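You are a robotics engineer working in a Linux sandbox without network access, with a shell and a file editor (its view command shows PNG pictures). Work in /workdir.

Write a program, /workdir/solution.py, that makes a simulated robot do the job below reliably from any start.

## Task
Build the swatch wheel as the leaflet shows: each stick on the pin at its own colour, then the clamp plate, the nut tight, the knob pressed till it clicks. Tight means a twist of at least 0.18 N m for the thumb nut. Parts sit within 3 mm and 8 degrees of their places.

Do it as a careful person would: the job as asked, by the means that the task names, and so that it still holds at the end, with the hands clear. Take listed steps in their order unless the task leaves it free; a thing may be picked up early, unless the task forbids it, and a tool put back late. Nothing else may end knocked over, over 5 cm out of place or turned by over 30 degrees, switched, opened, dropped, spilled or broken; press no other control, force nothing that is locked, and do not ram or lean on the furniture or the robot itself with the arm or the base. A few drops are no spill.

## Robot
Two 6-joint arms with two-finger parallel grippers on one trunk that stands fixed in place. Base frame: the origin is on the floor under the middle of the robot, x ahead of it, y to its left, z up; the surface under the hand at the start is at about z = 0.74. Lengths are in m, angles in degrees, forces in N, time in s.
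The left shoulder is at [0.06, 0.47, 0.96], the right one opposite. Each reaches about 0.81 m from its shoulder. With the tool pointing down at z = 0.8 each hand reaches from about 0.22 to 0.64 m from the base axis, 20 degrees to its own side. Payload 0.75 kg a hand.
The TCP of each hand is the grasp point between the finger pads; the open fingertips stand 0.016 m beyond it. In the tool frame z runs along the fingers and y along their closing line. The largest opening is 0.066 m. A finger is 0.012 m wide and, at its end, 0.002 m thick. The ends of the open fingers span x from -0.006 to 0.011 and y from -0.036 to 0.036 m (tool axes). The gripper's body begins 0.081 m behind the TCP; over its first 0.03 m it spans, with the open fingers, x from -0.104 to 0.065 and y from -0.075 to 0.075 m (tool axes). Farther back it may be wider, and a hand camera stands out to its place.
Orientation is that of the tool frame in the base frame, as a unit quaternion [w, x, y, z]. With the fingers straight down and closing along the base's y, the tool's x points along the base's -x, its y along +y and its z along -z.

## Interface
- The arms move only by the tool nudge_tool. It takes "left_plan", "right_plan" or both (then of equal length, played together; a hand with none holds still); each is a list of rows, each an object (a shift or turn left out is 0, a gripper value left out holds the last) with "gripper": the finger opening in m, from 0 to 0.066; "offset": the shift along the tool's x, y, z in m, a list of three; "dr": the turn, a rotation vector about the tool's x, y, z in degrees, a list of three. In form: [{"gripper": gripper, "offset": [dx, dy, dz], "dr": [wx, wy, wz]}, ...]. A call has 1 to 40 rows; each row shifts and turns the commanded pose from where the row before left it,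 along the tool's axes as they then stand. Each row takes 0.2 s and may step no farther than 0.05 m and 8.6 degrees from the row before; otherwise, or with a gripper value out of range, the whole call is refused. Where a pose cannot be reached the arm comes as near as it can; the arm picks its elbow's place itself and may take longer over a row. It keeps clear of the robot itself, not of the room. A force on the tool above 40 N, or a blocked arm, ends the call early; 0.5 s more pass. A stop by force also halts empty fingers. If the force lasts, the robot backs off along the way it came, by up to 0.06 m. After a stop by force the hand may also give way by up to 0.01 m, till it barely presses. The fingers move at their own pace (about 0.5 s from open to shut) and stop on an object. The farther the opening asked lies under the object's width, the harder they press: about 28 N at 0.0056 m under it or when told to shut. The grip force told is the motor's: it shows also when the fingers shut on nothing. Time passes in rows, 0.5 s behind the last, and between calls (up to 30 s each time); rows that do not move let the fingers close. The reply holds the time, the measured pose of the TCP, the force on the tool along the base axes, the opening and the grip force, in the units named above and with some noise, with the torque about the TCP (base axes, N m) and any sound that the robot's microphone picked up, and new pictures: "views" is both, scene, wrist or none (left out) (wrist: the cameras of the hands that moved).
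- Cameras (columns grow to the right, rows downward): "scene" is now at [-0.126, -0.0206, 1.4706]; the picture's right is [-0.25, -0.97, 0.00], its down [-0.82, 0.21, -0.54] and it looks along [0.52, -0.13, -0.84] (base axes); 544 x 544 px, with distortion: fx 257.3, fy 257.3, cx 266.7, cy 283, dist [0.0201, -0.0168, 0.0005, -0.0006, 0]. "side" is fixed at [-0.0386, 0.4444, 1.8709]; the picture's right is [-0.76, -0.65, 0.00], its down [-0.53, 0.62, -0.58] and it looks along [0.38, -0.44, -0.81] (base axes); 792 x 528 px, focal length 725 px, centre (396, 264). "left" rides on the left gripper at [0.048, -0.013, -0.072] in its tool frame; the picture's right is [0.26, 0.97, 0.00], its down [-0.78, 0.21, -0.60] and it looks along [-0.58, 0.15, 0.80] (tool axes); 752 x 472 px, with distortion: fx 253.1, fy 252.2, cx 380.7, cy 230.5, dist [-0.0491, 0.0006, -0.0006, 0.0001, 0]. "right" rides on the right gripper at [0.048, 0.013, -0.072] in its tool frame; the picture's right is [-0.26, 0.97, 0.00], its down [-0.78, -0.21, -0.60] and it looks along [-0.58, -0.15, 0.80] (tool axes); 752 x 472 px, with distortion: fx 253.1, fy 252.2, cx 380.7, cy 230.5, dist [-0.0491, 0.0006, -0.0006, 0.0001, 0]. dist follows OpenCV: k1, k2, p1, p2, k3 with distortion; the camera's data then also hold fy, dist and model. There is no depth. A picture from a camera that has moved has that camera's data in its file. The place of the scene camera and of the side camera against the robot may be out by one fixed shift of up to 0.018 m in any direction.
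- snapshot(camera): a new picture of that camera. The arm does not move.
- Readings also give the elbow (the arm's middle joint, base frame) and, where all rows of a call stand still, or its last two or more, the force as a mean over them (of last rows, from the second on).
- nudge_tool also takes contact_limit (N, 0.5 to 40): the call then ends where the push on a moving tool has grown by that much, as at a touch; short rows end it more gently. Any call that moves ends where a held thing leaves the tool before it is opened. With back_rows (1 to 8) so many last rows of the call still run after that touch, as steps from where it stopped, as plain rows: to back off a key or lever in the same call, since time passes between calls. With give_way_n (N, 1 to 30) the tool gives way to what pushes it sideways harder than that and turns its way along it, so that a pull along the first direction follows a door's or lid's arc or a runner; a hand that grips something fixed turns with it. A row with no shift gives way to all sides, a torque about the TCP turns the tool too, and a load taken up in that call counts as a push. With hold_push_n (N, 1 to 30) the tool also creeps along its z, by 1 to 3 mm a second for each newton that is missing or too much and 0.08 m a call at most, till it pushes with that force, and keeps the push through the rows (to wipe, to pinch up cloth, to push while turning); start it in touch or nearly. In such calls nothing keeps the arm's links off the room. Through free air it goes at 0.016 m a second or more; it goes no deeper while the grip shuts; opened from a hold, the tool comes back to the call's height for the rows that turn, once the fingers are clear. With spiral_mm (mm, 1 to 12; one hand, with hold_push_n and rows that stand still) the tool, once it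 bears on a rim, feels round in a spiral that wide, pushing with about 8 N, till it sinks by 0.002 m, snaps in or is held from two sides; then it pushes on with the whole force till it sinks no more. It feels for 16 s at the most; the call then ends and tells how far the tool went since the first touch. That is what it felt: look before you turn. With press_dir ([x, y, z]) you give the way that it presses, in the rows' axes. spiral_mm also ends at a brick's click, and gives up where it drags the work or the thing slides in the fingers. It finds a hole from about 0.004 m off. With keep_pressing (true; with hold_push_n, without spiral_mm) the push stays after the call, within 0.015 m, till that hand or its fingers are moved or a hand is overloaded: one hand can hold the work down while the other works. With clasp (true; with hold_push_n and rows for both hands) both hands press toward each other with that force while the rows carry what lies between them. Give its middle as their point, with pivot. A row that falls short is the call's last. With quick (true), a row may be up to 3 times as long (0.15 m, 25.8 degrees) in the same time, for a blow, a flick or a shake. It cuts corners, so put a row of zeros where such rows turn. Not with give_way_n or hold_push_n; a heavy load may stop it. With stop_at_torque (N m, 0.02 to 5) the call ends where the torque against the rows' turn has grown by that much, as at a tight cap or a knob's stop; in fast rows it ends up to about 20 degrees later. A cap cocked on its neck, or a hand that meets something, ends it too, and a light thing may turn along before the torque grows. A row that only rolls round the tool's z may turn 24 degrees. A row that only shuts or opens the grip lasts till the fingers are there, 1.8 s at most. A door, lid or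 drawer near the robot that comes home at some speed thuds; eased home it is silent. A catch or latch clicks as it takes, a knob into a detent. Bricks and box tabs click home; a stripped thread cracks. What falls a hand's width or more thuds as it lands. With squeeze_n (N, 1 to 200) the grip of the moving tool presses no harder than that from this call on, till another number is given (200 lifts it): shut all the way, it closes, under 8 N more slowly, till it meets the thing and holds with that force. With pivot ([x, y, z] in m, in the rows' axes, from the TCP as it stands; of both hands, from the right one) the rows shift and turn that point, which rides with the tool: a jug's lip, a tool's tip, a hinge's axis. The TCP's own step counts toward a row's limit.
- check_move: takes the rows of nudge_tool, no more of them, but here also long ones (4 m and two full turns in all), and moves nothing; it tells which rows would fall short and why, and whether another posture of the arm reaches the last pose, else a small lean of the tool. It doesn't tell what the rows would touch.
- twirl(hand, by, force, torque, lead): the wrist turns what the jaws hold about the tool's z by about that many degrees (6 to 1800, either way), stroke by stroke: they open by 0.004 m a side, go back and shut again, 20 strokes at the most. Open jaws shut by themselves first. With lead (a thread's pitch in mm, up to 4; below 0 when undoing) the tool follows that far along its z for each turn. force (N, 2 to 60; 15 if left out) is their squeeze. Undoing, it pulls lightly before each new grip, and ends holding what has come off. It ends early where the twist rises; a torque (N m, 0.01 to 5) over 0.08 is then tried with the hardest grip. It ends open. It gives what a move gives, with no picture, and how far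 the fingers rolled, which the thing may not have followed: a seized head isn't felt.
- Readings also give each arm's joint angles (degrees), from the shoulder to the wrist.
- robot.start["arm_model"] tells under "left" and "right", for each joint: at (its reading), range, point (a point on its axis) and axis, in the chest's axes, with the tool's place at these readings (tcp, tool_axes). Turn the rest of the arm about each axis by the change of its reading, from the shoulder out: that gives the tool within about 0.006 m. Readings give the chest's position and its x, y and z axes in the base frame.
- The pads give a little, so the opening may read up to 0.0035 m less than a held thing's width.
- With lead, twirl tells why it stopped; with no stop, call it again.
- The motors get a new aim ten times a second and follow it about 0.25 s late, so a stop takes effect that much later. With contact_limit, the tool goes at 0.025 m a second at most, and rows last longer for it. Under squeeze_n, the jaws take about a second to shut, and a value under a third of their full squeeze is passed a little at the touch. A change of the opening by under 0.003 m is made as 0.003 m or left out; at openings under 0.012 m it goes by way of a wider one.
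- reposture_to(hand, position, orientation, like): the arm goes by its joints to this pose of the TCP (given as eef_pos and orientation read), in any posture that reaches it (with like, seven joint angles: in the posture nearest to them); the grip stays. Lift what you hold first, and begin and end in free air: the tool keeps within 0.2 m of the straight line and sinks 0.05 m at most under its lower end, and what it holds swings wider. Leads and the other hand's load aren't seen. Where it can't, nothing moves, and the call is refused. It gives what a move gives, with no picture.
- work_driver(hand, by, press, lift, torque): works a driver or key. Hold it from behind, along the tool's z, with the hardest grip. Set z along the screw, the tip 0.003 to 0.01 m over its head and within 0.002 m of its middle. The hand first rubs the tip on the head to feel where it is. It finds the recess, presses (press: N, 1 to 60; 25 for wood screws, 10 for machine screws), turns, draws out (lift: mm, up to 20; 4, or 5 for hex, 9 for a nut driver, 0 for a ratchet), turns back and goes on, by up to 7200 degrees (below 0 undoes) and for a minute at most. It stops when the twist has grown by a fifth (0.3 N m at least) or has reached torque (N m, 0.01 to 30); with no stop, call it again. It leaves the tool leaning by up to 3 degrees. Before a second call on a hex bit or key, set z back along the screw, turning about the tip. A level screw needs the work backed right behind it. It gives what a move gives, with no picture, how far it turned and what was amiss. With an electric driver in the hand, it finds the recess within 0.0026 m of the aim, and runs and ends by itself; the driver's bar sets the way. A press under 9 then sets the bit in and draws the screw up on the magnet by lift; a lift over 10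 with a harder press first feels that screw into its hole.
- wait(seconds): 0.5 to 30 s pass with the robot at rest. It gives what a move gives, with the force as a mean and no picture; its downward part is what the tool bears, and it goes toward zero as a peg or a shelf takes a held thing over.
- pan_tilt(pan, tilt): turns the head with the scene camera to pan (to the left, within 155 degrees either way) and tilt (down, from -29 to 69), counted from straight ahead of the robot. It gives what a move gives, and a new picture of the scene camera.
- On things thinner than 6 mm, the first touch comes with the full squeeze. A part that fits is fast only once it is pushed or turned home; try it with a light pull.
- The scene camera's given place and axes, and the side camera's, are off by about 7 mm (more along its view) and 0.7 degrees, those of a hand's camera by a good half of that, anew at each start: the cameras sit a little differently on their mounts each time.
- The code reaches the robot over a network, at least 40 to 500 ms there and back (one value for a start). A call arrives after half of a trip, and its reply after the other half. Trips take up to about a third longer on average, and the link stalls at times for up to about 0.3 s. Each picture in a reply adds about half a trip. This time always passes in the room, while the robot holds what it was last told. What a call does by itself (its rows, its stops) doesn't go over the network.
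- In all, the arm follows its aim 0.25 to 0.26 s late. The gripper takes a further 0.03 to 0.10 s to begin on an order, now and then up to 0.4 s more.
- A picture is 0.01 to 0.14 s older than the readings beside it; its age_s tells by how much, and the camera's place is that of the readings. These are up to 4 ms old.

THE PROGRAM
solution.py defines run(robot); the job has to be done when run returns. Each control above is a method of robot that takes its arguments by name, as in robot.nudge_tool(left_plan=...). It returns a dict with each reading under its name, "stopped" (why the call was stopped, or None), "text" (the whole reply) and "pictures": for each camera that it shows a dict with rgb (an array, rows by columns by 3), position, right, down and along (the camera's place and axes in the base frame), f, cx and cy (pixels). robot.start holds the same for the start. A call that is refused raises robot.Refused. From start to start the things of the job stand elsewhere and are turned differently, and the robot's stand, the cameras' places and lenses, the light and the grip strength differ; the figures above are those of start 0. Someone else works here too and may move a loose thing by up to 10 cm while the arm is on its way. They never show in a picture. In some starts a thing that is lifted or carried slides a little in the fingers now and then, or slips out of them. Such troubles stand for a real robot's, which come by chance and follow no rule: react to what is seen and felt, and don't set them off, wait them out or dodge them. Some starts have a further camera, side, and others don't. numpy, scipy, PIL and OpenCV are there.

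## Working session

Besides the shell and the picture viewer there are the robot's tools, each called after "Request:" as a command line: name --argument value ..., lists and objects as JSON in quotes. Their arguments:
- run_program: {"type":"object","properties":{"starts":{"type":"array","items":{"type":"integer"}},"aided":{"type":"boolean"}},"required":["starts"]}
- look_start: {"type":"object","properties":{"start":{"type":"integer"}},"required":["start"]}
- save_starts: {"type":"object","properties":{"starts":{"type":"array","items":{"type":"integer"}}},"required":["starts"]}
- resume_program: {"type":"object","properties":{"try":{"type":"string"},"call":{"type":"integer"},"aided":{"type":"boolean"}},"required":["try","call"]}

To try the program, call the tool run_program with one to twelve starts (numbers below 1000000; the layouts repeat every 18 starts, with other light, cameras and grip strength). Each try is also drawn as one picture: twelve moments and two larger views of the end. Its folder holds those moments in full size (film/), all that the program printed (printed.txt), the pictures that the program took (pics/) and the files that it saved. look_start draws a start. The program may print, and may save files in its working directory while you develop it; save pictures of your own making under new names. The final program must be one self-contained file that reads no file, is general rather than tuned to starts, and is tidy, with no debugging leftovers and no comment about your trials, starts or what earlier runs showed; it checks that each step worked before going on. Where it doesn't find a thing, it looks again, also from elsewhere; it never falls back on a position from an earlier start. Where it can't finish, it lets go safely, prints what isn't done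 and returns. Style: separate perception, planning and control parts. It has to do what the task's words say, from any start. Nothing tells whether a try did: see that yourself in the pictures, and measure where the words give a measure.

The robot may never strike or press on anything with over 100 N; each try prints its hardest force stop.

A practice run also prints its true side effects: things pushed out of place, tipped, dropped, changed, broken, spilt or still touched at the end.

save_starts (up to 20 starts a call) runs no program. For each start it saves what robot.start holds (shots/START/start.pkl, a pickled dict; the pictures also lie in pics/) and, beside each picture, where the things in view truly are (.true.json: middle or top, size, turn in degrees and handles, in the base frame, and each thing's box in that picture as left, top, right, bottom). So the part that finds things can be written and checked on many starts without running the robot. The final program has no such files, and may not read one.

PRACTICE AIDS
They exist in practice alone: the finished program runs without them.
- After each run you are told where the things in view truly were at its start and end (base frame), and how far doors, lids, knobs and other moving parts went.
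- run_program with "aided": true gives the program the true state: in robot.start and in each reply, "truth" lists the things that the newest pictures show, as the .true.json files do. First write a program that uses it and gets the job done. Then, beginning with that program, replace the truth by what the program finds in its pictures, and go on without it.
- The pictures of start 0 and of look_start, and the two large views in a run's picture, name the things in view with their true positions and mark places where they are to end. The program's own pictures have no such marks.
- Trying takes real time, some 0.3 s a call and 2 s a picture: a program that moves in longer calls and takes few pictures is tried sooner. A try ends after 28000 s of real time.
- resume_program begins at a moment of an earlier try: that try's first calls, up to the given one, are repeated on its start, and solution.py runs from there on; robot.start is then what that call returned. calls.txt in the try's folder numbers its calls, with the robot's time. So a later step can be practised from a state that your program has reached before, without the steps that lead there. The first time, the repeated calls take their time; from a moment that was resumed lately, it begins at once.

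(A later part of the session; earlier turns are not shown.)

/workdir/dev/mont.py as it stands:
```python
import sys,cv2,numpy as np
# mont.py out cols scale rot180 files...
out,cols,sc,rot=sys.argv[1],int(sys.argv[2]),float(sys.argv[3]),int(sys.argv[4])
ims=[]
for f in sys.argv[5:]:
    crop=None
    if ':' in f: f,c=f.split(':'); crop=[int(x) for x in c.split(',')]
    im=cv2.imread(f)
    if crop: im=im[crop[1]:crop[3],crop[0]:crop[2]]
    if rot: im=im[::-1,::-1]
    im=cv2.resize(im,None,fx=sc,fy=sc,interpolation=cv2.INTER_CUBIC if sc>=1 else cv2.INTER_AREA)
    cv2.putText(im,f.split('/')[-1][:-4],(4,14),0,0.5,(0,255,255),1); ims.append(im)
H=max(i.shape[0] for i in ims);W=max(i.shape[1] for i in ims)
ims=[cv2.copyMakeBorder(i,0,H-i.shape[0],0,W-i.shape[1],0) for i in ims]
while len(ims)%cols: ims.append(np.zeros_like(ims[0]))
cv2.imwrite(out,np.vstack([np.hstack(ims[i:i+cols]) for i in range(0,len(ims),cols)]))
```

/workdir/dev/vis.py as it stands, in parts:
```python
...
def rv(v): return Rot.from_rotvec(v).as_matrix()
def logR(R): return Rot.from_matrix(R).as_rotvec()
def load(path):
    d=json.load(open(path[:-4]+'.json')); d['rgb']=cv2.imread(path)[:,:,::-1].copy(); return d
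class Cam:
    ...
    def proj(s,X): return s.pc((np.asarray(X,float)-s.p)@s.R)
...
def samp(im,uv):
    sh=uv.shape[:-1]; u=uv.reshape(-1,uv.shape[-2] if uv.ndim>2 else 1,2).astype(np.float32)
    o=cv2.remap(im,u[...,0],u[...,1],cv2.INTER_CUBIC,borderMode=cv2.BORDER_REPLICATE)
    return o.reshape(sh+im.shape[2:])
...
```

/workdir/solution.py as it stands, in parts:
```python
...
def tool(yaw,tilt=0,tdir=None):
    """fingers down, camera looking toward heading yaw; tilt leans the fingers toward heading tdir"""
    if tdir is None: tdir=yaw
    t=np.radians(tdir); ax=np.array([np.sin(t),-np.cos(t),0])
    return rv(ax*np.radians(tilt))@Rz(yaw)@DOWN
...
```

View /workdir/v/a.png

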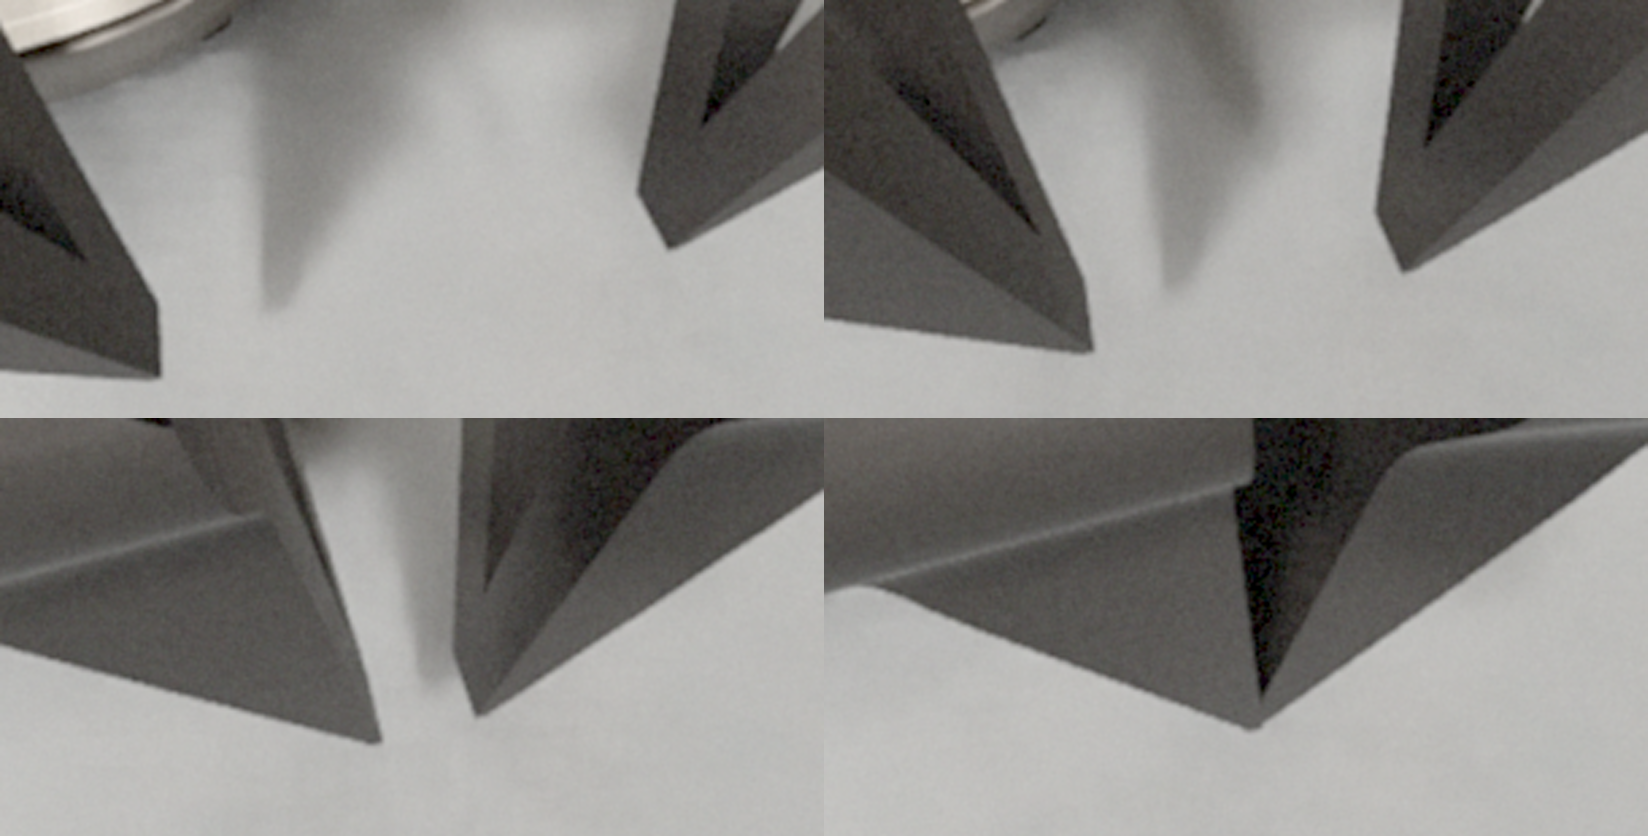

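```bash
cd /workdir; cat > dev/t4.py <<'EOF'
from vis import *
import pickle
def q2R(q): return Rot.from_quat([q[1],q[2],q[3],q[0]]).as_matrix()
# nominal mounts from the start readings
M={}
for h in('left','right'):
    Rs=[];ps=[]
    for i in range(18):
        s=pickle.load(open(f'shots/{i}/start.pkl','rb')); c=Cam(s['pictures'][h]); R=q2R(s[h+'_orientation']);p=np.array(s[h+'_eef_pos'])
        Rs.append(R.T@c.R);ps.append(R.T@(c.p-p))
    Rm=Rot.from_matrix(Rs).mean().as_matrix(); M[h]=(Rm,np.mean(ps,0)); print(h,np.mean(ps,0)*1e3,np.std(ps,0)*1e3,np.degrees(np.std([logR(r@Rm.T) for r in Rs],0)));print(Rm.T)
def tcam(d,h):
    c=Cam(d); c.R,c.p=M[h]; return c
# finger model (mm): corners A (camera side) and B, edges going up
def fmodel(x,gap):
    xa,za,xb,zb,y0,bx,by,ax,ay,th=x; P=[];T=[];I=[]
    for s in(-1,1):
        y=gap/2+y0
        A=np.array([xa,y,za]);B=np.array([xb,y,zb])
        A2=A+[0,th,0]
        for a,b,t0,t1,n in((A,B,0.15,0.85,6),(B,B+[bx,by,-30],0.08,0.8,10),(A2,A2+[ax,ay,-30],0.08,0.8,10)):
            t=np.linspace(t0,t1,n)[:,None]; P.append((a+(b-a)*t)*[1,s,1]); T.append(np.tile((b-a)*[1,s,1]/np.linalg.norm(b-a),(n,1)))
            I.append(np.tile(((A+B)/2+[0,3,-12])*[1,s,1],(n,1)))
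    return np.vstack(P)/1e3,np.vstack(T),np.vstack(I)/1e3
def meas(c,x,gap,m,L):
    P,T,I=fmodel(x,gap); f=lambda P:c.proj(P@rv(m[3:]).T+m[:3]); uv=f(P); tg=f(P+T*1e-4)-uv; tg/=np.linalg.norm(tg,axis=1)[:,None]
    n=np.stack([-tg[:,1],tg[:,0]],1); n*=np.sign((n*(uv-f(I))).sum(1))[:,None]
    W=c.rgb.max(2).astype(np.float32); s=np.arange(-L-1,L+1.01,0.25)
    prof=np.mean([samp(W,uv[:,None]+s[None,:,None]*n[:,None]+k*tg[:,None]) for k in(-1,0,1)],0)
    g=prof[:,8:]-prof[:,:-8]; s=s[4:-4]; i=(g/(prof[:,:-8]+30)).argmax(1).clip(1,len(s)-2); j=np.arange(len(i))
    for _ in range(6): i=(i+np.sign(g[j,i+1]-g[j,i-1])*(np.maximum(g[j,i+1],g[j,i-1])>g[j,i])).astype(int).clip(1,len(s)-2)
    a,b,cc=g[j,i-1],g[j,i],g[j,i+1]; d=s[i]+0.25*np.clip(0.5*(a-cc)/(a-2*b+cc-1e-9),-2,2)
    return (b>20)&(abs(d)<L-0.3),uv+d[:,None]*n,n
if __name__=='__main__':
    c=tcam(load('runs/003_start0/pics/135_right.png'),'right')
    def tri(u1,u2):
        f=lambda x:np.r_[c.proj(np.array([x[0],x[1]+33,x[2]])/1e3)-u1,c.proj(np.array([x[0],x[1]-33,x[2]])/1e3)-u2]
        r=least_squares(f,[0,0,16]); return r.x,r.fun
    U=lambda x,y:np.array([751-x,471-y])
    print(tri(U(274.3,320),U(462.4,272.2)),tri(U(273.1,291),U(451,251)))
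    print(tri(U(215,192),U(465.5,180)))
    x=np.array([6,15,-6,15,0,-6,0,4,12,1.]); 
    V=[(tcam(load(f'runs/003_start0/pics/{n}_right.png'),'right'),g,0) for n,g in((135,66),(136,40),(138,20),(139,12))]
    A,B=tri(U(274.3,320),U(462.4,272.2))[0],tri(U(273.1,291),U(451,251))[0]
    x[:4]=A[0],A[2],B[0],B[2]; m=np.array([0,A[1]/1e3,0,0,0,0])
    for L in(25,15,8,4,2,2):
        ms=[meas(c,x,g,m,L) for c,g,_ in V]
        def f(z):
            mm=np.r_[0,z[10],0,0,0,0]
            return np.concatenate([((c.proj(fmodel(z[:10],g)[0]+mm[:3])-e)*n).sum(1)[ok] for (c,g,_),(ok,e,n) in zip(V,ms)])
        r=least_squares(f,np.r_[x,m[1]],loss='cauchy',f_scale=L/5,x_scale='jac'); x=r.x[:10];m[1]=r.x[10]; print(r.x,np.median(abs(r.fun)),len(r.fun))
    ims=[]
    for c,g,_ in V:
        im=cv2.resize(c.rgb,None,fx=2,fy=2)
        for u in c.proj(fmodel(x,g)[0]+m[:3]): cv2.circle(im,tuple(int(v) for v in u*2+0.5),2,(255,0,0),-1)
        ims.append(im[200:700,350:1150])
    cv2.imwrite('v/a.png',np.vstack([np.hstack(ims[:2]),np.hstack(ims[2:])])[:,:,::-1])
EOF
python3 dev/t4.py
```

```text
left [ 48.7633 -13.3511 -72.2425] [0.1228 0.1777 0.1146] [0.0713 0.0642 0.0623]
[[ 0.2561  0.9667 -0.0002]
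 [-0.7759  0.2054 -0.5965]
 [-0.5766  0.1529  0.8026]]
right [ 47.2465  12.5116 -71.7142] [0.1826 0.1927 0.116 ] [0.0747 0.0658 0.0546]
[[-0.2562  0.9666  0.0007]
 [-0.7759 -0.2053 -0.5965]
 [-0.5765 -0.1534  0.8026]]
(array([12.8939,  2.1304,  7.4894]), array([ 0.175 ,  0.7386, -0.2093, -0.8253])) (array([2.9063, 1.9974, 7.3976]), array([-0.0762, -0.3385,  0.0876,  0.3764]))
(array([ -4.0725,   4.6674, -27.7927]), array([ -2.6877, -14.2736,   2.6841,  16.5865]))
[ 12.5833   7.4532   2.8436   7.5159  -0.1081 -10.3351   2.6263   5.6898  13.5161   1.9555   0.0022] 0.1304487912113399 208
[ 12.5364   7.4972   2.8255   7.545   -0.0983 -11.1567   3.1095   5.863   13.4027   2.2926   0.0022] 0.13669995898164589 208
[ 12.5266   7.5235   2.8003   7.557   -0.0934 -11.1219   3.1192   5.8639  13.3844   2.293    0.0022] 0.12039002711391764 208
[ 12.4908   7.544    2.7832   7.5769  -0.0872 -11.115    3.1148   5.8512  13.395    2.3377   0.0022] 0.11506254757976955 208
[ 12.4433   7.5626   2.7634   7.6008  -0.0806 -11.1082   3.113    5.8321  13.4234   2.3958   0.0022] 0.09308654659553896 208
[ 12.4437   7.5684   2.7519   7.6048  -0.0797 -11.106    3.1207   5.8079  13.4889   2.3864   0.0022] 0.09371461764054972 208
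```

View /workdir/v/a.png

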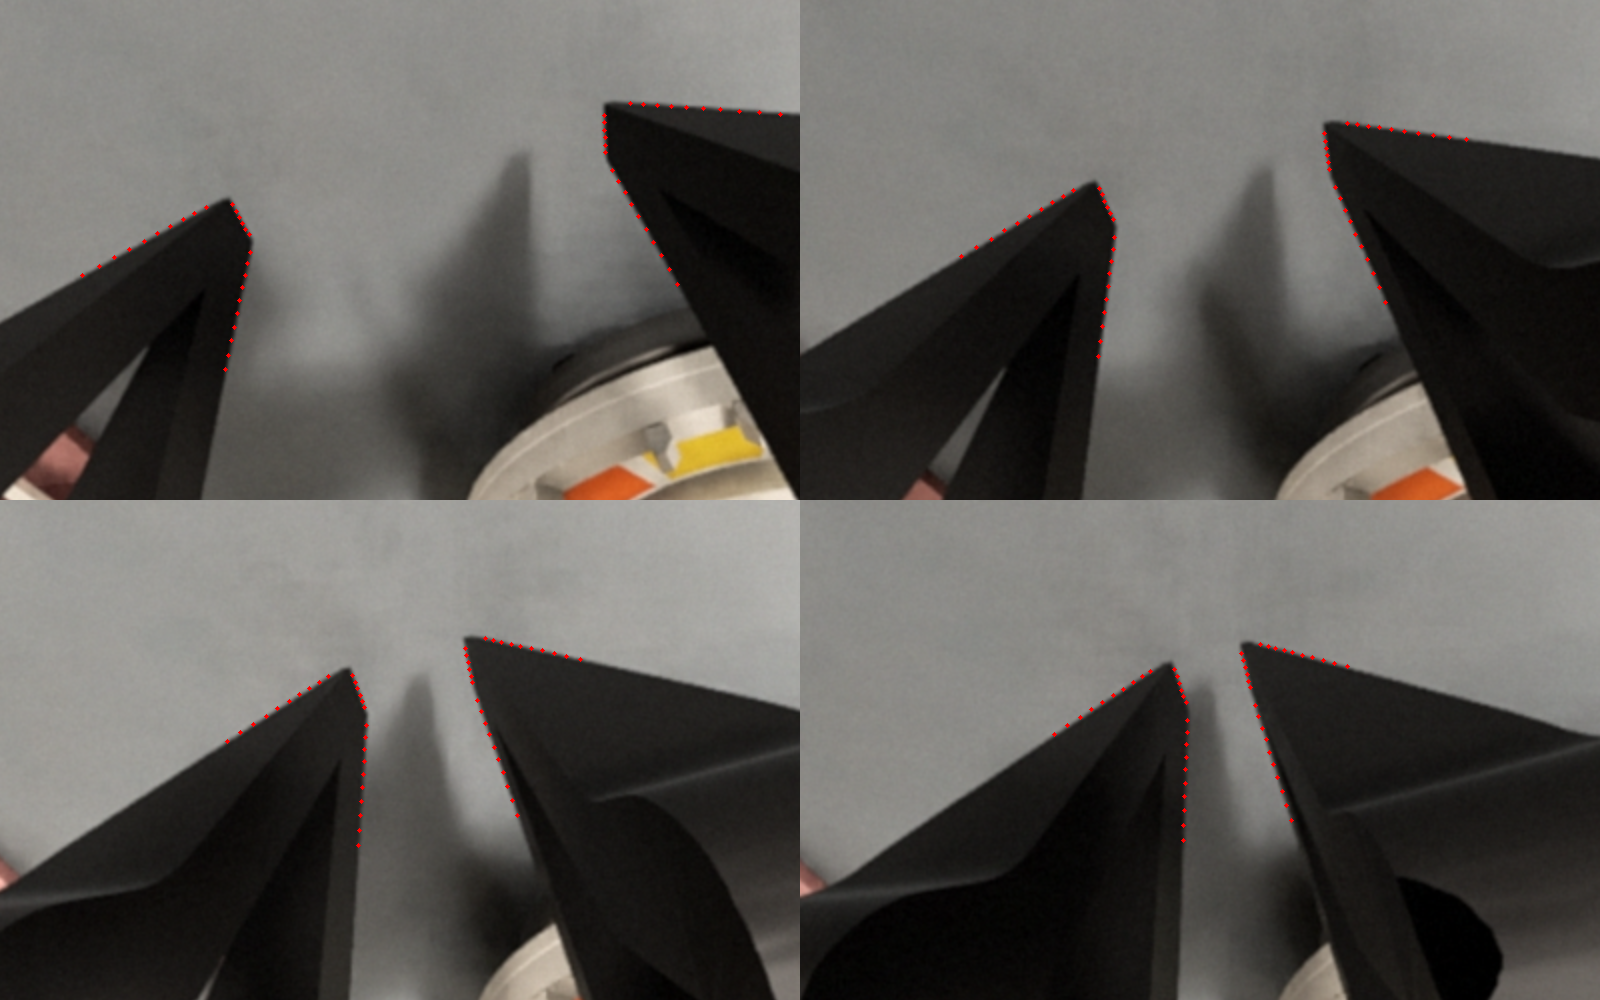

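```bash
cd /workdir; cat > dev/t5.py <<'EOF'
from t4 import *
x=np.array([12.4437,7.5684,2.7519,7.6048,-0.0797,-11.106,3.1207,5.8079,13.4889,2.3864])
out={'left':[],'right':[]}
for h in('left','right'):
  for i in range(18):
    s=pickle.load(open(f'shots/{i}/start.pkl','rb')); c=tcam(s['pictures'][h],h); m=np.zeros(6)
    for L in(25,15,8,4,2,2):
        ok,e,n=meas(c,x,66,m,L); P=fmodel(x,66)[0]
        f=lambda z:((c.proj(P+z)-e)*n).sum(1)[ok]
        r=least_squares(f,m[:3],loss='cauchy',f_scale=L/5,x_scale='jac'); m[:3]=r.x
    print(h,i,np.round(m[:3]*1e3,2),round(np.median(abs(r.fun)),2),ok.sum(),end=' | ' if i%2==0 else '\n'); out[h].append(m[:3]*1e3)
for h in out: print(h,np.mean(out[h],0),np.std(out[h],0))
EOF
python3 dev/t5.py
```

```text
left [ 48.7633 -13.3511 -72.2425] [0.1228 0.1777 0.1146] [0.0713 0.0642 0.0623]
[[ 0.2561  0.9667 -0.0002]
 [-0.7759  0.2054 -0.5965]
 [-0.5766  0.1529  0.8026]]
right [ 47.2465  12.5116 -71.7142] [0.1826 0.1927 0.116 ] [0.0747 0.0658 0.0546]
[[-0.2562  0.9666  0.0007]
 [-0.7759 -0.2053 -0.5965]
 [-0.5765 -0.1534  0.8026]]
left 0 [-1.14 -2.52  5.28] 0.16 52 | left 1 [-4.12 -0.79  7.35] 0.13 46
left 2 [-7.27  0.51 13.64] 0.22 46 | left 3 [ 1.8  -1.01  8.74] 0.2 46
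left 4 [-7.33  0.96 15.21] 0.21 52 | left 5 [0.88 1.32 6.64] 0.21 51
left 6 [-6.55  2.19 10.29] 0.12 51 | left 7 [-2.97 -2.31  7.54] 0.3 51
left 8 [-5.39  3.22 12.19] 0.32 52 | left 9 [-3.99 -0.72  3.93] 0.28 50
left 10 [-5.67 -6.62  8.94] 0.2 52 | left 11 [-5.01 -2.3   5.02] 0.3 52
left 12 [-11.13   0.05  13.51] 0.26 50 | left 13 [ 3.3  -3.56  4.55] 0.13 49
left 14 [ 5.27  0.74 -0.64] 0.35 52 | left 15 [-2.03 -0.36  9.75] 0.27 49
left 16 [-2.38 -3.38 -0.41] 0.11 47 | left 17 [-1.66 -2.52 12.05] 0.23 51
right 0 [0.03 2.17 0.16] 0.18 50 | right 1 [-7.97  0.11  9.84] 0.16 51
right 2 [-4.62 -6.18 10.95] 0.12 45 | right 3 [-0.44  0.27  8.22] 0.28 52
right 4 [-2.87 -1.05 10.23] 0.13 46 | right 5 [-6.11 -3.88  5.08] 0.11 52
right 6 [-1.67  1.93 10.29] 0.1 52 | right 7 [-0.05 -3.67  6.32] 0.07 51
right 8 [-2.33 -2.99  3.86] 0.22 49 | right 9 [ 2.23  1.99 -0.24] 0.25 52
right 10 [-6.96 -4.35 10.89] 0.14 52 | right 11 [-3.3   2.22 12.93] 0.1 52
right 12 [-7.49  0.37  9.66] 0.09 52 | right 13 [-5.85  0.03 10.91] 0.12 52
right 14 [-7.24  1.3   5.65] 0.12 51 | right 15 [-6.09 -2.68  6.3 ] 0.15 52
right 16 [-7.45  1.16  7.98] 0.15 51 | right 17 [-2.07  5.25  8.2 ] 0.29 52
left [-3.0768 -0.9497  7.9767] [3.9968 2.3085 4.4122]
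right [-3.9034 -0.444   7.6239] [3.0619 2.8622 3.5739]
```

```bash
cd /workdir; cat > dev/t6.py <<'EOF'
from t2 import *
import t4
files,V,G=pickle.load(open('v/wheelfit.pkl','rb'))
Rm,pm=t4.M['right']
for idx in ([2,3,5],[6,7,8],[2,3,5,6,7,8]):
    D=[]
    for i in idx:
        c=Cam(load(files[i])); Rt=c.R@Rm.T; pt=c.p-Rt@pm; D.append((Rt,pt,V[i][0],V[i][1]))
    def f(x):
        R2=rv(x[:3])@Rm; p2=pm+np.r_[x[3:5],0]; out=[]
        for Rt,pt,R,t in D:
            out+=[(Rt@(R2@t+p2)+pt-x[5:8])*1e3, np.degrees(logR(Rt@R2@R@(rv(x[8:11])@rv([0,0,-1.6])).T))*3]
        return np.concatenate(out)
    r=least_squares(f,np.r_[np.zeros(5),0.55,-0.05,0.78,0,0,0],x_scale='jac')
    print('rot',np.degrees(r.x[:3]),'cam shift mm',r.x[3:5]*1e3,r.x[5:8],np.degrees(r.x[8:])); print(np.round(r.fun.reshape(-1,6),2))
EOF
python3 dev/t6.py | tail -n +9
```

```text
rot [ 0.0207 -0.1859  2.1096] cam shift mm [-4.2351 -0.0722] [ 0.5514 -0.0425  0.7884] [ 2.7182 -0.6491 -1.9195]
[[ 0.04 -0.02  0.09 -0.04  0.02  0.05]
 [-0.05 -0.    0.33 -0.19  0.06  0.09]
 [ 0.01  0.02 -0.42  0.23 -0.08 -0.13]]
rot [  0.0385  -0.0972 -29.414 ] cam shift mm [ -4.1107 -24.3426] [ 0.4932 -0.0359  0.7894] [ 3.1826  0.544  29.704 ]
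[[ 0.06  0.18 -0.03  0.2  -0.08 -0.19]
 [-0.24 -0.15  0.3  -0.33  0.25  0.17]
 [ 0.18 -0.03 -0.27  0.13 -0.17  0.02]]
rot [ 0.063  -0.1846  5.1696] cam shift mm [-5.053   2.1597] [ 0.557  -0.044   0.7885] [ 2.6341 -0.7696 -4.9149]
[[-0.28 -0.74 -0.06  0.16  0.16 -0.14]
 [-0.29 -0.53  0.2  -0.01  0.11 -0.1 ]
 [-0.4  -0.46 -0.48  0.53 -0.02 -0.32]
 [ 0.45  0.74  0.04 -0.15 -0.17  0.  ]
 [ 0.03  0.25  0.39 -0.41  0.3   0.35]
 [ 0.49  0.74 -0.09 -0.13 -0.39  0.21]]
```

```bash
cd /workdir; mkdir -p src; cat > src/a_geometry.py <<'EOF'
import cv2
import numpy as np
from scipy.spatial.transform import Rotation

MM = 0.001
UP = np.array([0.0, 0.0, 1.0])


# ======================================================================================
# Geometry: poses are 4 x 4 matrices, lengths in metres, angles in degrees
# ======================================================================================

def pose(rotation=np.eye(3), position=(0, 0, 0)):
    t = np.eye(4)
    t[:3, :3], t[:3, 3] = rotation, position
    return t


def shift(x=0.0, y=0.0, z=0.0):
    return pose(position=(x, y, z))


def rot(vector):
    return Rotation.from_rotvec(vector, degrees=True).as_matrix()


def turn(x=0.0, y=0.0, z=0.0):
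    return pose(rot([x, y, z]))


def rotvec(rotation):
    return Rotation.from_matrix(rotation[:3, :3]).as_rotvec(degrees=True)


def inverse(t):
    return pose(t[:3, :3].T, -t[:3, :3].T @ t[:3, 3])


def apply(t, points):
    return np.asarray(points, float) @ t[:3, :3].T + t[:3, 3]


def norm(v):
    return np.linalg.norm(v, axis=-1)


def unit(v):
    return v / np.maximum(norm(v), 1e-12)[..., None]


def wrap(angle):
    return (angle + 180.0) % 360.0 - 180.0


def heading(v):
    return float(np.degrees(np.arctan2(v[1], v[0])))


def polar(radius, angle, z=0.0):
    radius, angle, z = np.broadcast_arrays(radius, np.radians(angle), z)
    return np.stack([radius * np.cos(angle), radius * np.sin(angle), z], -1).astype(float)


def flat(position, yaw=0.0):
    """The pose of a level thing."""
    return pose(rot([0, 0, yaw]), position)


def righting(normal):
    """The smallest rotation that brings a direction upright."""
    axis = np.cross(normal, UP)
    return rot(unit(axis) * np.degrees(np.arctan2(norm(axis), normal[2])))


def tilt_of(t):
    return float(np.degrees(np.arccos(np.clip(t[2, 2], -1, 1))))


def difference(a, b):
    """Shift and rotation vector, in the base axes, that lead from pose b to pose a."""
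    return a[:3, 3] - b[:3, 3], rotvec(a[:3, :3] @ b[:3, :3].T)


def displaced(t, move, rotation=(0, 0, 0)):
    return pose(rot(rotation) @ t[:3, :3], t[:3, 3] + move)


def raised(t, height):
    return displaced(t, UP * height)


def quaternion_pose(position, q):
    return pose(Rotation.from_quat([q[1], q[2], q[3], q[0]]).as_matrix(), position)


EOF
cat > src/d_kinematics.py <<'EOF'
# ======================================================================================
# Planning: what an arm can reach, and how
# ======================================================================================

class Kinematics:
    """Waist, shoulder, elbow, forearm roll, wrist pitch and wrist roll of one arm."""

    JOINTS = [0, 1, 3, 4, 5, 6]

    def __init__(self, start, side):
        model = start["arm_model"][side]
        chest = pose(np.array(start["chest axes"]).T, start["chest position"])
        self.home = np.array(model["at"])[self.JOINTS]
        self.range = np.array(model["range"])[self.JOINTS]
        self.points = apply(chest, model["point"])[self.JOINTS]
        self.axes = unit(np.array(model["axis"])[self.JOINTS] @ chest[:3, :3].T)
        self.tool = chest @ pose(Rotation.from_matrix(np.array(model["tool_axes"]).T).as_matrix(), model["tcp"])
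        self.shoulder = self.points[1]

    def _chain(self, q):
        rotations = Rotation.from_rotvec(self.axes * (q - self.home)[:, None], degrees=True).as_matrix()
        t, axes, points = np.eye(4), [], []
        for axis, point, rotation in zip(self.axes, self.points, rotations):
            axes.append(t[:3, :3] @ axis)
            points.append(apply(t, point))
            t = t @ pose(rotation, point - rotation @ point)
        t = t @ self.tool
        return t, np.hstack([np.cross(axes, t[:3, 3] - np.array(points)), axes]).T

    def forward(self, q):
        return self._chain(q)[0]

    def solve(self, target, seed):
        """The joint angles nearest to seed that give the pose, or None."""
        q = np.array(seed, float)
        for _ in range(30):
            t, jacobian = self._chain(q)
            move, rotation = difference(target, t)
            error = np.r_[move, np.radians(rotation)]
            if np.abs(error).max() < 1e-6:
                return q
            step = np.degrees(np.linalg.solve(jacobian.T @ jacobian + 1e-6 * np.eye(6), jacobian.T @ error))
            q += step * min(1.0, 25.0 / np.abs(step).max())
        return None

    def posture(self, target):
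        """The elbow-up posture for a pose, or None."""
        waist = self.bearing(target[:3, 3] - 0.2 * target[:3, 2]) - self.bearing(self.points[5])
        seed = np.array([self.home[0] + waist * np.sign(self.axes[0, 2]), 35.0, 75.0, 0.0, 70.0, 0.0])
        seed[5] = rotvec(inverse(self.forward(seed)) @ target)[2] * np.sign(self.axes[5] @ self.tool[:3, 2])
        q = self.solve(target, seed)
        if q is not None:
            q[5] = wrap(q[5])
        return q

    def bearing(self, point):
        return heading(point - self.shoulder)

    def room(self, target):
        """By how many degrees the posture for a pose stays inside the joints' useful ranges."""
        q = self.posture(target)
        if q is None:
            return -90.0
        low = np.maximum(self.range[:, 0], [-175, -30, 14, -75, 14, -175])
        high = np.minimum(self.range[:, 1], [175, 70, 135, 75, 126, 175])
        return float(min((q - low).min(), (high - q).min()))


def fingers_down(position, yaw, lean=0.0):
    """A tool pose with its x axis, the camera's side, toward yaw; lean swings the fingertips that way."""
    return flat(position, yaw) @ turn(x=180) @ turn(y=lean)


EOF
cat > dev/draft_arm.py <<'EOF'
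import pickle,time
np.set_printoptions(precision=4, suppress=True, linewidth=170)
LOG=[]
class Arm:
    SLACK=np.array([0.65,3.2,1.6,1.1,1.3,1.0])
    def __init__(s,robot,side):
        s.robot,s.side=robot,side; s.kin=Kinematics(robot.start,side); s.read(robot.start); s.aim=s.pose.copy()
        s.trail=np.array([0.15,0.4,0.6,0.35,0.5,0.2]); s.lead=None
    def read(s,r):
        h=s.side; s.pose=quaternion_pose(r[h+'_eef_pos'],r[h+'_orientation']); s.q=np.array(r[h+'_joint angles'])[s.kin.JOINTS]
        s.gap=r[h+'_finger_gap']; s.force=np.array(r[h+'_force']); s.reply=r
    def call(s,name,**kw):
        r=getattr(s.robot,name)(**kw); LOG.append((name,kw,r,s.aim))
        if s.side+'_eef_pos' in r: s.read(r)
        return r
    def send(s,path,grip=None,look=False,tag='',**kw):
        rows=[];t=s.aim
        for p in path:
            d=inverse(t)@p; rows.append({'offset':d[:3,3].tolist(),'dr':rotvec(d).tolist()}); t=p
        if grip is not None: rows[0]['gripper']=grip
        while rows:
            k=dict(kw)
            if look and len(rows)<=40: k['views']='wrist'
            r=s.call('nudge_tool',**{s.side+'_plan':rows[:40]},**k); rows=rows[40:]
            if r['stopped']: break
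        s.aim=t
        if r['stopped']: s.aim=s.pose.copy()
        s.show(tag)
        return r
    def show(s,tag):
        qa=s.kin.solve(s.aim,s.q); r=s.reply
        print(len(LOG),tag,'pos',np.round(s.pose[:3,3]*1e3,1),'aim-q',None if qa is None else np.round(qa-s.q,1),'q',s.q,'F',s.force,'gap',s.gap,r[s.side+'_grasp_force'],r['stopped'] or '',[l for l in r['text'].split('\n') if 'sound' in l or 'hear' in l])
    def line(s,a,b,step=0.03,ang=7.0):
        qa=s.kin.solve(a,s.q); qb=s.kin.posture(b)
        if qa is None: qa=s.kin.posture(a)
        n=int(max(1,np.ceil(norm(b[:3,3]-a[:3,3])/step),np.ceil((abs(qb[5]-qa[5])+norm(rotvec(s.kin.forward(np.r_[qb[:5],qa[5]])@inverse(a))))/ang)))
        return [pose(s.kin.forward(qa+(qb-qa)*k/n)[:3,:3],a[:3,3]+(b[:3,3]-a[:3,3])*k/n) for k in range(1,n)]+[b]
    def go(s,b,step=0.03,**kw): return s.send(s.line(s.aim,b,step),**kw)
    def settle(s,target,first=False,**kw):
        q=s.kin.posture(target); sg=np.array([1,1,1,1,-1,1.])
        if first: aim=s.kin.forward(q+sg*s.trail)
        else: aim=displaced(s.aim,*difference(target,s.pose))
        qa=s.kin.solve(aim,q); f=lambda k:s.kin.forward(qa-sg*s.SLACK*k)
        path=s.line(s.aim,f(1))+[f(1),f(0.4),f(0.12),aim]
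        r=s.send(path,**kw); m,w=difference(s.pose,target); print('      miss',np.round(m*1e3,1),np.round(w,1)); return r
EOF
cat > dev/e3.py <<'EOF'
def run(robot):
    try:
        L,R=Arm(robot,'left'),Arm(robot,'right')
        L.go(fingers_down([0.36,0.32,0.95],180))
        w=[t for t in robot.start['truth'] if t['name']=='swatch wheel base'][0]['centre']
        b=R.kin.bearing(np.array(w)); u=polar(1,b)
        g=lambda c,back=0:fingers_down([c[0],c[1],0.812],b+180,-32)@shift(0,0,-back)
        r=R.settle(raised(g(w,0.07),0.04),first=True,look=True)
        w=[t for t in r['truth'] if t['name']=='swatch wheel base'][0]['centre']; print(w)
        for i in range(2): R.settle(raised(g(w,0.07),0.04))
        for d in([1,0,0],[0,1,0],[0,0,-1],[-2,-1,0]): R.settle(displaced(raised(g(w,0.07),0.04),np.array(d)*MM))
        R.settle(g(w,0.03),look=True)
        R.settle(g(w,0.004),look=True)
        R.send([R.aim]*2,grip=0.0,look=True)
        for i in range(5):
            r=R.go(raised(R.aim,0.012),step=0.004,look=True); print([ (t['centre'],t['yaw'],t['tilt']) for t in r['truth'] if t['name']=='swatch wheel base'])
        r=R.call('wait',seconds=1); print(r['text'])
        R.go(raised(R.aim,-0.045),step=0.005)
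        for i in range(4):
            a=R.aim; r=R.go(fingers_down(a[:3,3]+[-0.055,0,0],b+180,-32+7*(i+1)),step=0.008,look=True); print([ (t['centre'],t['yaw'],t['tilt']) for t in r['truth'] if t['name']=='swatch wheel base'])
        R.go(raised(R.aim,-0.02),step=0.005)
        R.send([R.aim]*2,grip=0.05)
        R.go(raised(R.aim,0.08),look=True)
        R.call('snapshot',camera='side'); R.call('snapshot',camera='scene')
    finally:
        pickle.dump(LOG,open('log.pkl','wb'))
EOF
cat src/a_geometry.py src/d_kinematics.py dev/draft_arm.py dev/e3.py > solution.py; python3 - <<'EOF'
exec(open('/workdir/solution.py').read())
s=pickle.load(open('/workdir/shots/4/start.pkl','rb'))
for h in('left','right'):
    k=Kinematics(s,h)
    for yaw in(0,90,180,-90):
        t=fingers_down([0.35,0,0.8],yaw); t0=time.time(); print(h,yaw,k.posture(t),k.room(t),time.time()-t0)
print(k.posture(fingers_down([0.57,-0.015,0.812],42+180,-32)), fingers_down([0.57,-0.015,0.812],180,-32))
EOF
```

```text
left 0 [  58.3203   50.9464   59.1679   -0.03     69.8745 -121.6994] 19.053603450058574 0.01029825210571289
left 90 [ 58.3236  50.9793  59.1035  -0.0157  69.9615 -31.7011] 19.020736604052097 0.010328531265258789
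left 180 [58.3092 50.9869 59.0886  0.0434 69.9554 58.2643] 19.013135806846 0.004960536956787109
left -90 [ 58.3059  50.954   59.153    0.0291  69.8683 148.2658] 19.04600997926307 0.0063114166259765625
right 0 [  58.3218   50.9439   59.1636   -0.0358   69.8659 -121.7211] 19.05612236910217 0.008520841598510742
right 90 [ 58.303   50.9507  59.1503   0.0246  69.8626 148.2394] 19.049349022688673 0.010335922241210938
right 180 [58.306  50.9934 59.0664  0.035  69.9603 58.2389] 19.006566425916482 0.006425619125366211
right -90 [ 58.3247  50.9867  59.0797  -0.0253  69.9637 -31.7217] 19.0133482920994 0.006178855895996094
[41.6869 59.4524 45.9762  0.2527 42.6094 -0.507 ] [[-0.848   0.      0.5299  0.57  ]
 [ 0.      1.      0.     -0.015 ]
 [-0.5299  0.     -0.848   0.812 ]
 [ 0.      0.      0.      1.    ]]
```

Request:
run_program --starts '[4]' --aided true

```text
start 4: the program ran to its end; ended at 53 s after 27 calls; force stops 0; side effects: none; picture: runs/004_start4/film.png
truly, at the start (base frame, m): swatch wheel base middle [0.57, -0.015, 0.784], turned -88.0 degrees; swatch stick middle [0.508, -0.256, 0.759], turned -179.0 degrees; swatch stick middle [0.496, 0.295, 0.759], turned 180.0 degrees; swatch stick middle [0.507, -0.186, 0.759], turned -179.0 degrees; swatch stick middle [0.496, 0.225, 0.759], turned 180.0 degrees; swatch stick middle [0.509, -0.326, 0.759], turned -179.0 degrees; swatch stick middle [0.496, 0.33, 0.759], turned 180.0 degrees; swatch stick middle [0.507, -0.221, 0.759], turned -179.0 degrees; swatch stick middle [0.496, 0.19, 0.759], turned 180.0 degrees; swatch stick middle [0.508, -0.291, 0.759], turned -179.0 degrees; swatch stick middle [0.496, 0.26, 0.759], turned 180.0 degrees; clamp plate middle [0.627, 0.232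, 0.756], turned 88.0 degrees; thumb nut middle [0.62, -0.188, 0.752], turned -152.0 degrees; gem knob middle [0.576, -0.41, 0.752], turned -26.0 degrees; left swatch board middle [0.545, 0.26, 0.748], turned -90.0 degrees; right swatch board middle [0.557, -0.256, 0.748], turned -89.0 degrees
truly, at the end (base frame, m): swatch wheel base middle [0.411, -0.018, 0.784], turned -70.0 degrees; swatch stick middle [0.508, -0.256, 0.759], turned -179.0 degrees; swatch stick middle [0.496, 0.295, 0.759], turned 180.0 degrees; swatch stick middle [0.507, -0.186, 0.759], turned -179.0 degrees; swatch stick middle [0.496, 0.225, 0.759], turned 180.0 degrees; swatch stick middle [0.509, -0.326, 0.759], turned -179.0 degrees; swatch stick middle [0.496, 0.33, 0.759], turned 180.0 degrees; swatch stick middle [0.507, -0.221, 0.759], turned -179.0 degrees; swatch stick middle [0.496, 0.19, 0.759], turned 180.0 degrees; swatch stick middle [0.508, -0.291, 0.759], turned -179.0 degrees; swatch stick middle [0.496, 0.26, 0.759], turned 180.0 degrees; clamp plate middle [0.627, 0.232, 0.756], turned 88.0 degrees; thumb nut middle [0.62, -0.188, 0.752], turned -152.0 degrees; gem knob middle [0.576, -0.41, 0.752], turned -26.0 degrees; left swatch board middle [0.545, 0.26, 0.748], turned -90.0 degrees; right swatch board middle [0.557, -0.256, 0.748], turned -89.0 degrees
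m-q [ 0.2 -3.7 -0.4 -0.2 -0.3  0.1] q [41.6 58.9 45.6  0.2 48.3 -0.1] F [  1.2   0.5 -12.7] gap 0.0051 33.1  []
[([0.561, -0.024, 0.784], -91.0, 0)]
16  pos [557.8 -27.1 813.3] aim-q [ 0.2 -4.3 -0.7 -0.2 -0.7  0.1] q [41.6 58.9 44.9  0.2 50.4 -0.1] F [  0.2   0.1 -16.1] gap 0.0051 32.9  []
[([0.558, -0.027, 0.786], -91.0, 1)]
clock: 31.5
left_eef_pos: [0.3599, 0.3183, 0.9464]
left_orientation: [-0.01, -0.002, 1.0, 0.002]
left_force: [8.0, -5.4, 0.3]
left_mean force: [8.14, -4.55, 0.02]
left_ft_torque: [0.18, 0.2, -0.03]
left_finger_gap: 0.0659
left_grasp_force: 0.1
left_joint angles: [26.7, 0.5, 0.0, 111.7, 0.3, 68.9, 26.7]
left_elbow: [0.1161, 0.4422, 1.259]
right_eef_pos: [0.5578, -0.0271, 0.8133]
right_orientation: [0.209, -0.346, 0.911, 0.081]
right_force: [-0.3, 0.5, -16.5]
right_mean force: [0.22, -0.01, -16.51]
right_ft_torque: [0.17, -0.21, -0.02]
right_finger_gap: 0.0051
right_grasp_force: 33.0
right_joint angles: [41.6, 58.9, 0.0, 44.9, 0.2, 50.4, -0.1]
right_elbow: [0.2749, -0.2789, 1.0641]
chest position: [0.0001, 0.0001, 0.9601]
chest axes: [[1.0, 0.0, -0.0002], [0.0, 1.0, 0.0], [0.0002, 0.0, 1.0]]
head pan, tilt: [-0.4, 45.9]
18  pos [564.1 -21.7 811.6] aim-q [ 0.2 -1.   0.2 -0.1 -1.2  0.1] q [41.6 58.6 46.8  0.1 45.  -0.1] F [8.3 6.  4.8] gap 0.0051 32.8  []
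19  pos [525.6 -29.6 811.4] aim-q [ 1.5 -1.6  0.6  0.7  0.4 -0. ] q [44.1 52.9 56.6 -2.9 46.1  5. ] F [18.   7.7 -3.6] gap 0.0053 33.2  []
[([0.528, -0.028, 0.785], -94.0, 1)]
20  pos [471.3 -30.4 810.9] aim-q [ 1.7 -1.8  0.9  0.7 -0.1  0.5] q [47.9 49.  62.6 -3.8 51.7  8.8] F [16.  10.1 -6.5] gap 0.0053 32.5  []
[([0.476, -0.027, 0.786], -91.0, 2)]
21  pos [402.8 -20.2 808.1] aim-q [-0.   0.  -0.  -0.1 -0.1  0.1] q [53.6 46.2 67.3 -2.9 57.2 13.1] F [5.6 7.6 0.5] gap 0.0 24.2 stopped in row 7 (right hand): the held thing left the tool; the commanded pose is now the measured one []
[([0.438, -0.023, 0.784], -87.0, 0)]
22  pos [357.4 -25.2 800.6] aim-q [ 1.  -1.   0.3  0.6  0.5  0.3] q [56.8 44.6 71.6 -1.9 60.2 16.3] F [12.6 10.7 -1.4] gap 0.0 25.1  []
[([0.43, -0.024, 0.784], -86.0, 0)]
23  pos [356.7 -25.9 799.9] aim-q [ 0.9  1.1  0.4  0.5 -1.5  0.3] q [56.9 44.4 72.  -1.8 59.8 16.4] F [ 1.1 -6.8 14.5] gap 0.0 24.1  []
24  pos [357.5 -26.6 800.4] aim-q [ 1.   1.2  0.3  0.7 -1.5 -0.2] q [56.8 44.3 72.1 -2.  59.8 16.9] F [5.3 8.5 6.3] gap 0.0016 0.2  []
25  pos [347.5 -22.5 853.1] aim-q [ 0.1 -1.8  0.4  0.2 -0.4 -0.2] q [57.7 40.6 68.1 -1.4 69.3 16.6] F [-0.5 -1.5 -5.2] gap 0.0499 0.0  []
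```

```bash
cd /workdir; cat runs/004*/printed.txt | grep -v '^\(left\|right\|chest\|head\)' | cut -c1-220; ls runs/004*/pics/*.png | xargs -n1 basename | tr '\n' ' '
```

```text
1  pos [359.5 317.2 946. ] aim-q [-0.3 -1.1  0.6 -0.3 -0.6 -0.4] q [ 26.9   0.6 111.6   0.3  68.9  26.9] F [ 8.9 -4.4  0.2] gap 0.0659 0.0  []
2  pos [541.1 -39.2 907.6] aim-q [ 0.2  0.3  0.3 -0.1 -0.2  0.1] q [41.7 42.7 59.3  0.4 46.2  0.1] F [-6.2 -5.7  0.2] gap 0.0659 0.0  []
      miss [-1.2  0.5 -3.8] [ 0.3  0.4 -0.2]
[0.57, -0.015, 0.784]
3  pos [542.7 -39.4 914.3] aim-q [ 0.2  0.4  0.3 -0.2 -0.2  0.6] q [41.7 42.4 58.9  0.1 46.6 -0.5] F [2.8 2.1 3.5] gap 0.0659 0.1  []
      miss [0.4 0.3 2.9] [ 0.1 -0.2  0.3]
4  pos [542.1 -39.2 910.5] aim-q [ 0.1  0.2  0.8 -0.1 -0.7 -0. ] q [41.8 42.8 58.6 -0.2 46.9  0.6] F [2.2 1.6 3.6] gap 0.0659 0.0  []
      miss [-0.2  0.5 -0.9] [-0.   0.3 -0.4]
5  pos [542.5 -39.2 912. ] aim-q [-0.   0.4  0.5  0.  -0.6 -0.3] q [41.8 42.5 59.  -0.2 46.5  0.2] F [1.1 0.8 3.8] gap 0.0659 0.0  []
      miss [-0.8  0.5  0.6] [ 0.1 -0.2 -0. ]
6  pos [543.1 -38.1 910.6] aim-q [ 0.  -0.   1.1 -0.1 -0.8 -0.2] q [41.8 43.1 58.1  0.  47.   0.1] F [2.6 1.1 3.7] gap 0.0659 0.1  []
      miss [ 0.8  0.6 -0.8] [-0.   0.1 -0.1]
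7  pos [543.3 -41.8 909.7] aim-q [ 0.2  0.2  0.6 -0.2 -0.5  0.2] q [41.5 42.4 59.5  0.2 46.1 -0.5] F [-2.2 -2.8  1.4] gap 0.0659 0.0  []
      miss [ 1.  -2.1 -0.7] [0.  0.1 0.2]
8  pos [538.9 -38.6 913.5] aim-q [ 0.   0.2  0.8  0.  -0.6 -0.3] q [42.1 41.9 59.9 -0.5 46.1  0.8] F [2.3 0.9 3.8] gap 0.0659 0.1  []
      miss [-1.4  2.1  2.1] [ 0.1 -0.1 -0.1]
9  pos [558.4 -26.2 835.9] aim-q [ 0.   0.4  0.3  0.  -0.2  0. ] q [41.7 52.8 54.3 -0.1 40.9 -0.2] F [-0.1  0.   4.3] gap 0.0659 0.2  []
      miss [ 0.3 -0.6 -1.5] [-0.1 -0.1  0.1]
10  pos [570.  -16.2 814.3] aim-q [ 0.2 -0.2  1.3 -0.2 -0.8  0.4] q [41.6 59.1 46.2  0.2 42.9 -0.4] F [2.5 2.8 2.8] gap 0.0659 0.1  []
      miss [ 1.6  0.2 -1.1] [-0.1  0.1  0.1]
11  pos [569.1 -16.4 811.4] aim-q [ 0.1 -0.4  1.3 -0.3 -0.8  0.4] q [41.7 59.3 46.2  0.3 42.9 -0.4] F [-8.7 -8.9  1.4] gap 0.0051 33.5  []
12  pos [568.4 -17.  811.7] aim-q [ 0.1 -1.5  1.  -0.2  0.1  0.3] q [41.7 59.3 46.1  0.2 43.4 -0.3] F [19.4 16.2 -0.6] gap 0.0051 33.2  []
[([0.569, -0.016, 0.784], -88.0, 0)]
13  pos [565.7 -19.4 811.6] aim-q [ 0.1 -2.1  0.5 -0.1  0.1  0.1] q [41.7 59.  46.2  0.1 44.8 -0.1] F [ 4.7  4.4 -5.4] gap 0.0051 33.2  []
[([0.567, -0.018, 0.784], -89.0, 0)]
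14  pos [563.3 -22.4 811.9] aim-q [ 0.2 -2.9  0.  -0.1  0.   0.1] q [41.6 58.9 46.   0.1 46.4 -0.1] F [ 6.4  5.3 -8.3] gap 0.0051 32.9  []
[([0.564, -0.021, 0.784], -90.0, 0)]
15  pos [560.4 -24.9 811.7] aim-q [ 0.2 -3.7 -0.4 -0.2 -0.3  0.1] q [41.6 58.9 45.6  0.2 48.3 -0.1] F [  1.2   0.5 -12.7] gap 0.0051 33.1  []
[([0.561, -0.024, 0.784], -91.0, 0)]
16  pos [557.8 -27.1 813.3] aim-q [ 0.2 -4.3 -0.7 -0.2 -0.7  0.1] q [41.6 58.9 44.9  0.2 50.4 -0.1] F [  0.2   0.1 -16.1] gap 0.0051 32.9  []
[([0.558, -0.027, 0.786], -91.0, 1)]
clock: 31.5
18  pos [564.1 -21.7 811.6] aim-q [ 0.2 -1.   0.2 -0.1 -1.2  0.1] q [41.6 58.6 46.8  0.1 45.  -0.1] F [8.3 6.  4.8] gap 0.0051 32.8  []
19  pos [525.6 -29.6 811.4] aim-q [ 1.5 -1.6  0.6  0.7  0.4 -0. ] q [44.1 52.9 56.6 -2.9 46.1  5. ] F [18.   7.7 -3.6] gap 0.0053 33.2  []
[([0.528, -0.028, 0.785], -94.0, 1)]
20  pos [471.3 -30.4 810.9] aim-q [ 1.7 -1.8  0.9  0.7 -0.1  0.5] q [47.9 49.  62.6 -3.8 51.7  8.8] F [16.  10.1 -6.5] gap 0.0053 32.5  []
[([0.476, -0.027, 0.786], -91.0, 2)]
21  pos [402.8 -20.2 808.1] aim-q [-0.   0.  -0.  -0.1 -0.1  0.1] q [53.6 46.2 67.3 -2.9 57.2 13.1] F [5.6 7.6 0.5] gap 0.0 24.2 stopped in row 7 (right hand): the held thing left the tool; the commanded pose is now the 
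[([0.438, -0.023, 0.784], -87.0, 0)]
22  pos [357.4 -25.2 800.6] aim-q [ 1.  -1.   0.3  0.6  0.5  0.3] q [56.8 44.6 71.6 -1.9 60.2 16.3] F [12.6 10.7 -1.4] gap 0.0 25.1  []
[([0.43, -0.024, 0.784], -86.0, 0)]
23  pos [356.7 -25.9 799.9] aim-q [ 0.9  1.1  0.4  0.5 -1.5  0.3] q [56.9 44.4 72.  -1.8 59.8 16.4] F [ 1.1 -6.8 14.5] gap 0.0 24.1  []
24  pos [357.5 -26.6 800.4] aim-q [ 1.   1.2  0.3  0.7 -1.5 -0.2] q [56.8 44.3 72.1 -2.  59.8 16.9] F [5.3 8.5 6.3] gap 0.0016 0.2  []
25  pos [347.5 -22.5 853.1] aim-q [ 0.1 -1.8  0.4  0.2 -0.4 -0.2] q [57.7 40.6 68.1 -1.4 69.3 16.6] F [-0.5 -1.5 -5.2] gap 0.0499 0.0  []
000_left.png 000_right.png 000_scene.png 000_side.png 002_right.png 012_right.png 013_right.png 014_right.png 016_right.png 017_right.png 018_right.png 019_right.png 021_right.png 025_right.png 026_right.png 027_right.png 029_right.png 033_right.png 034_side.png 035_scene.png 
```

```bash
cd /workdir; P=runs/004_start4/pics; python3 dev/mont.py v/a.png 3 0.7 1 $P/013_right.png $P/014_right.png $P/021_right.png $P/026_right.png $P/027_right.png $P/033_right.png
```

```text
(no output)
```

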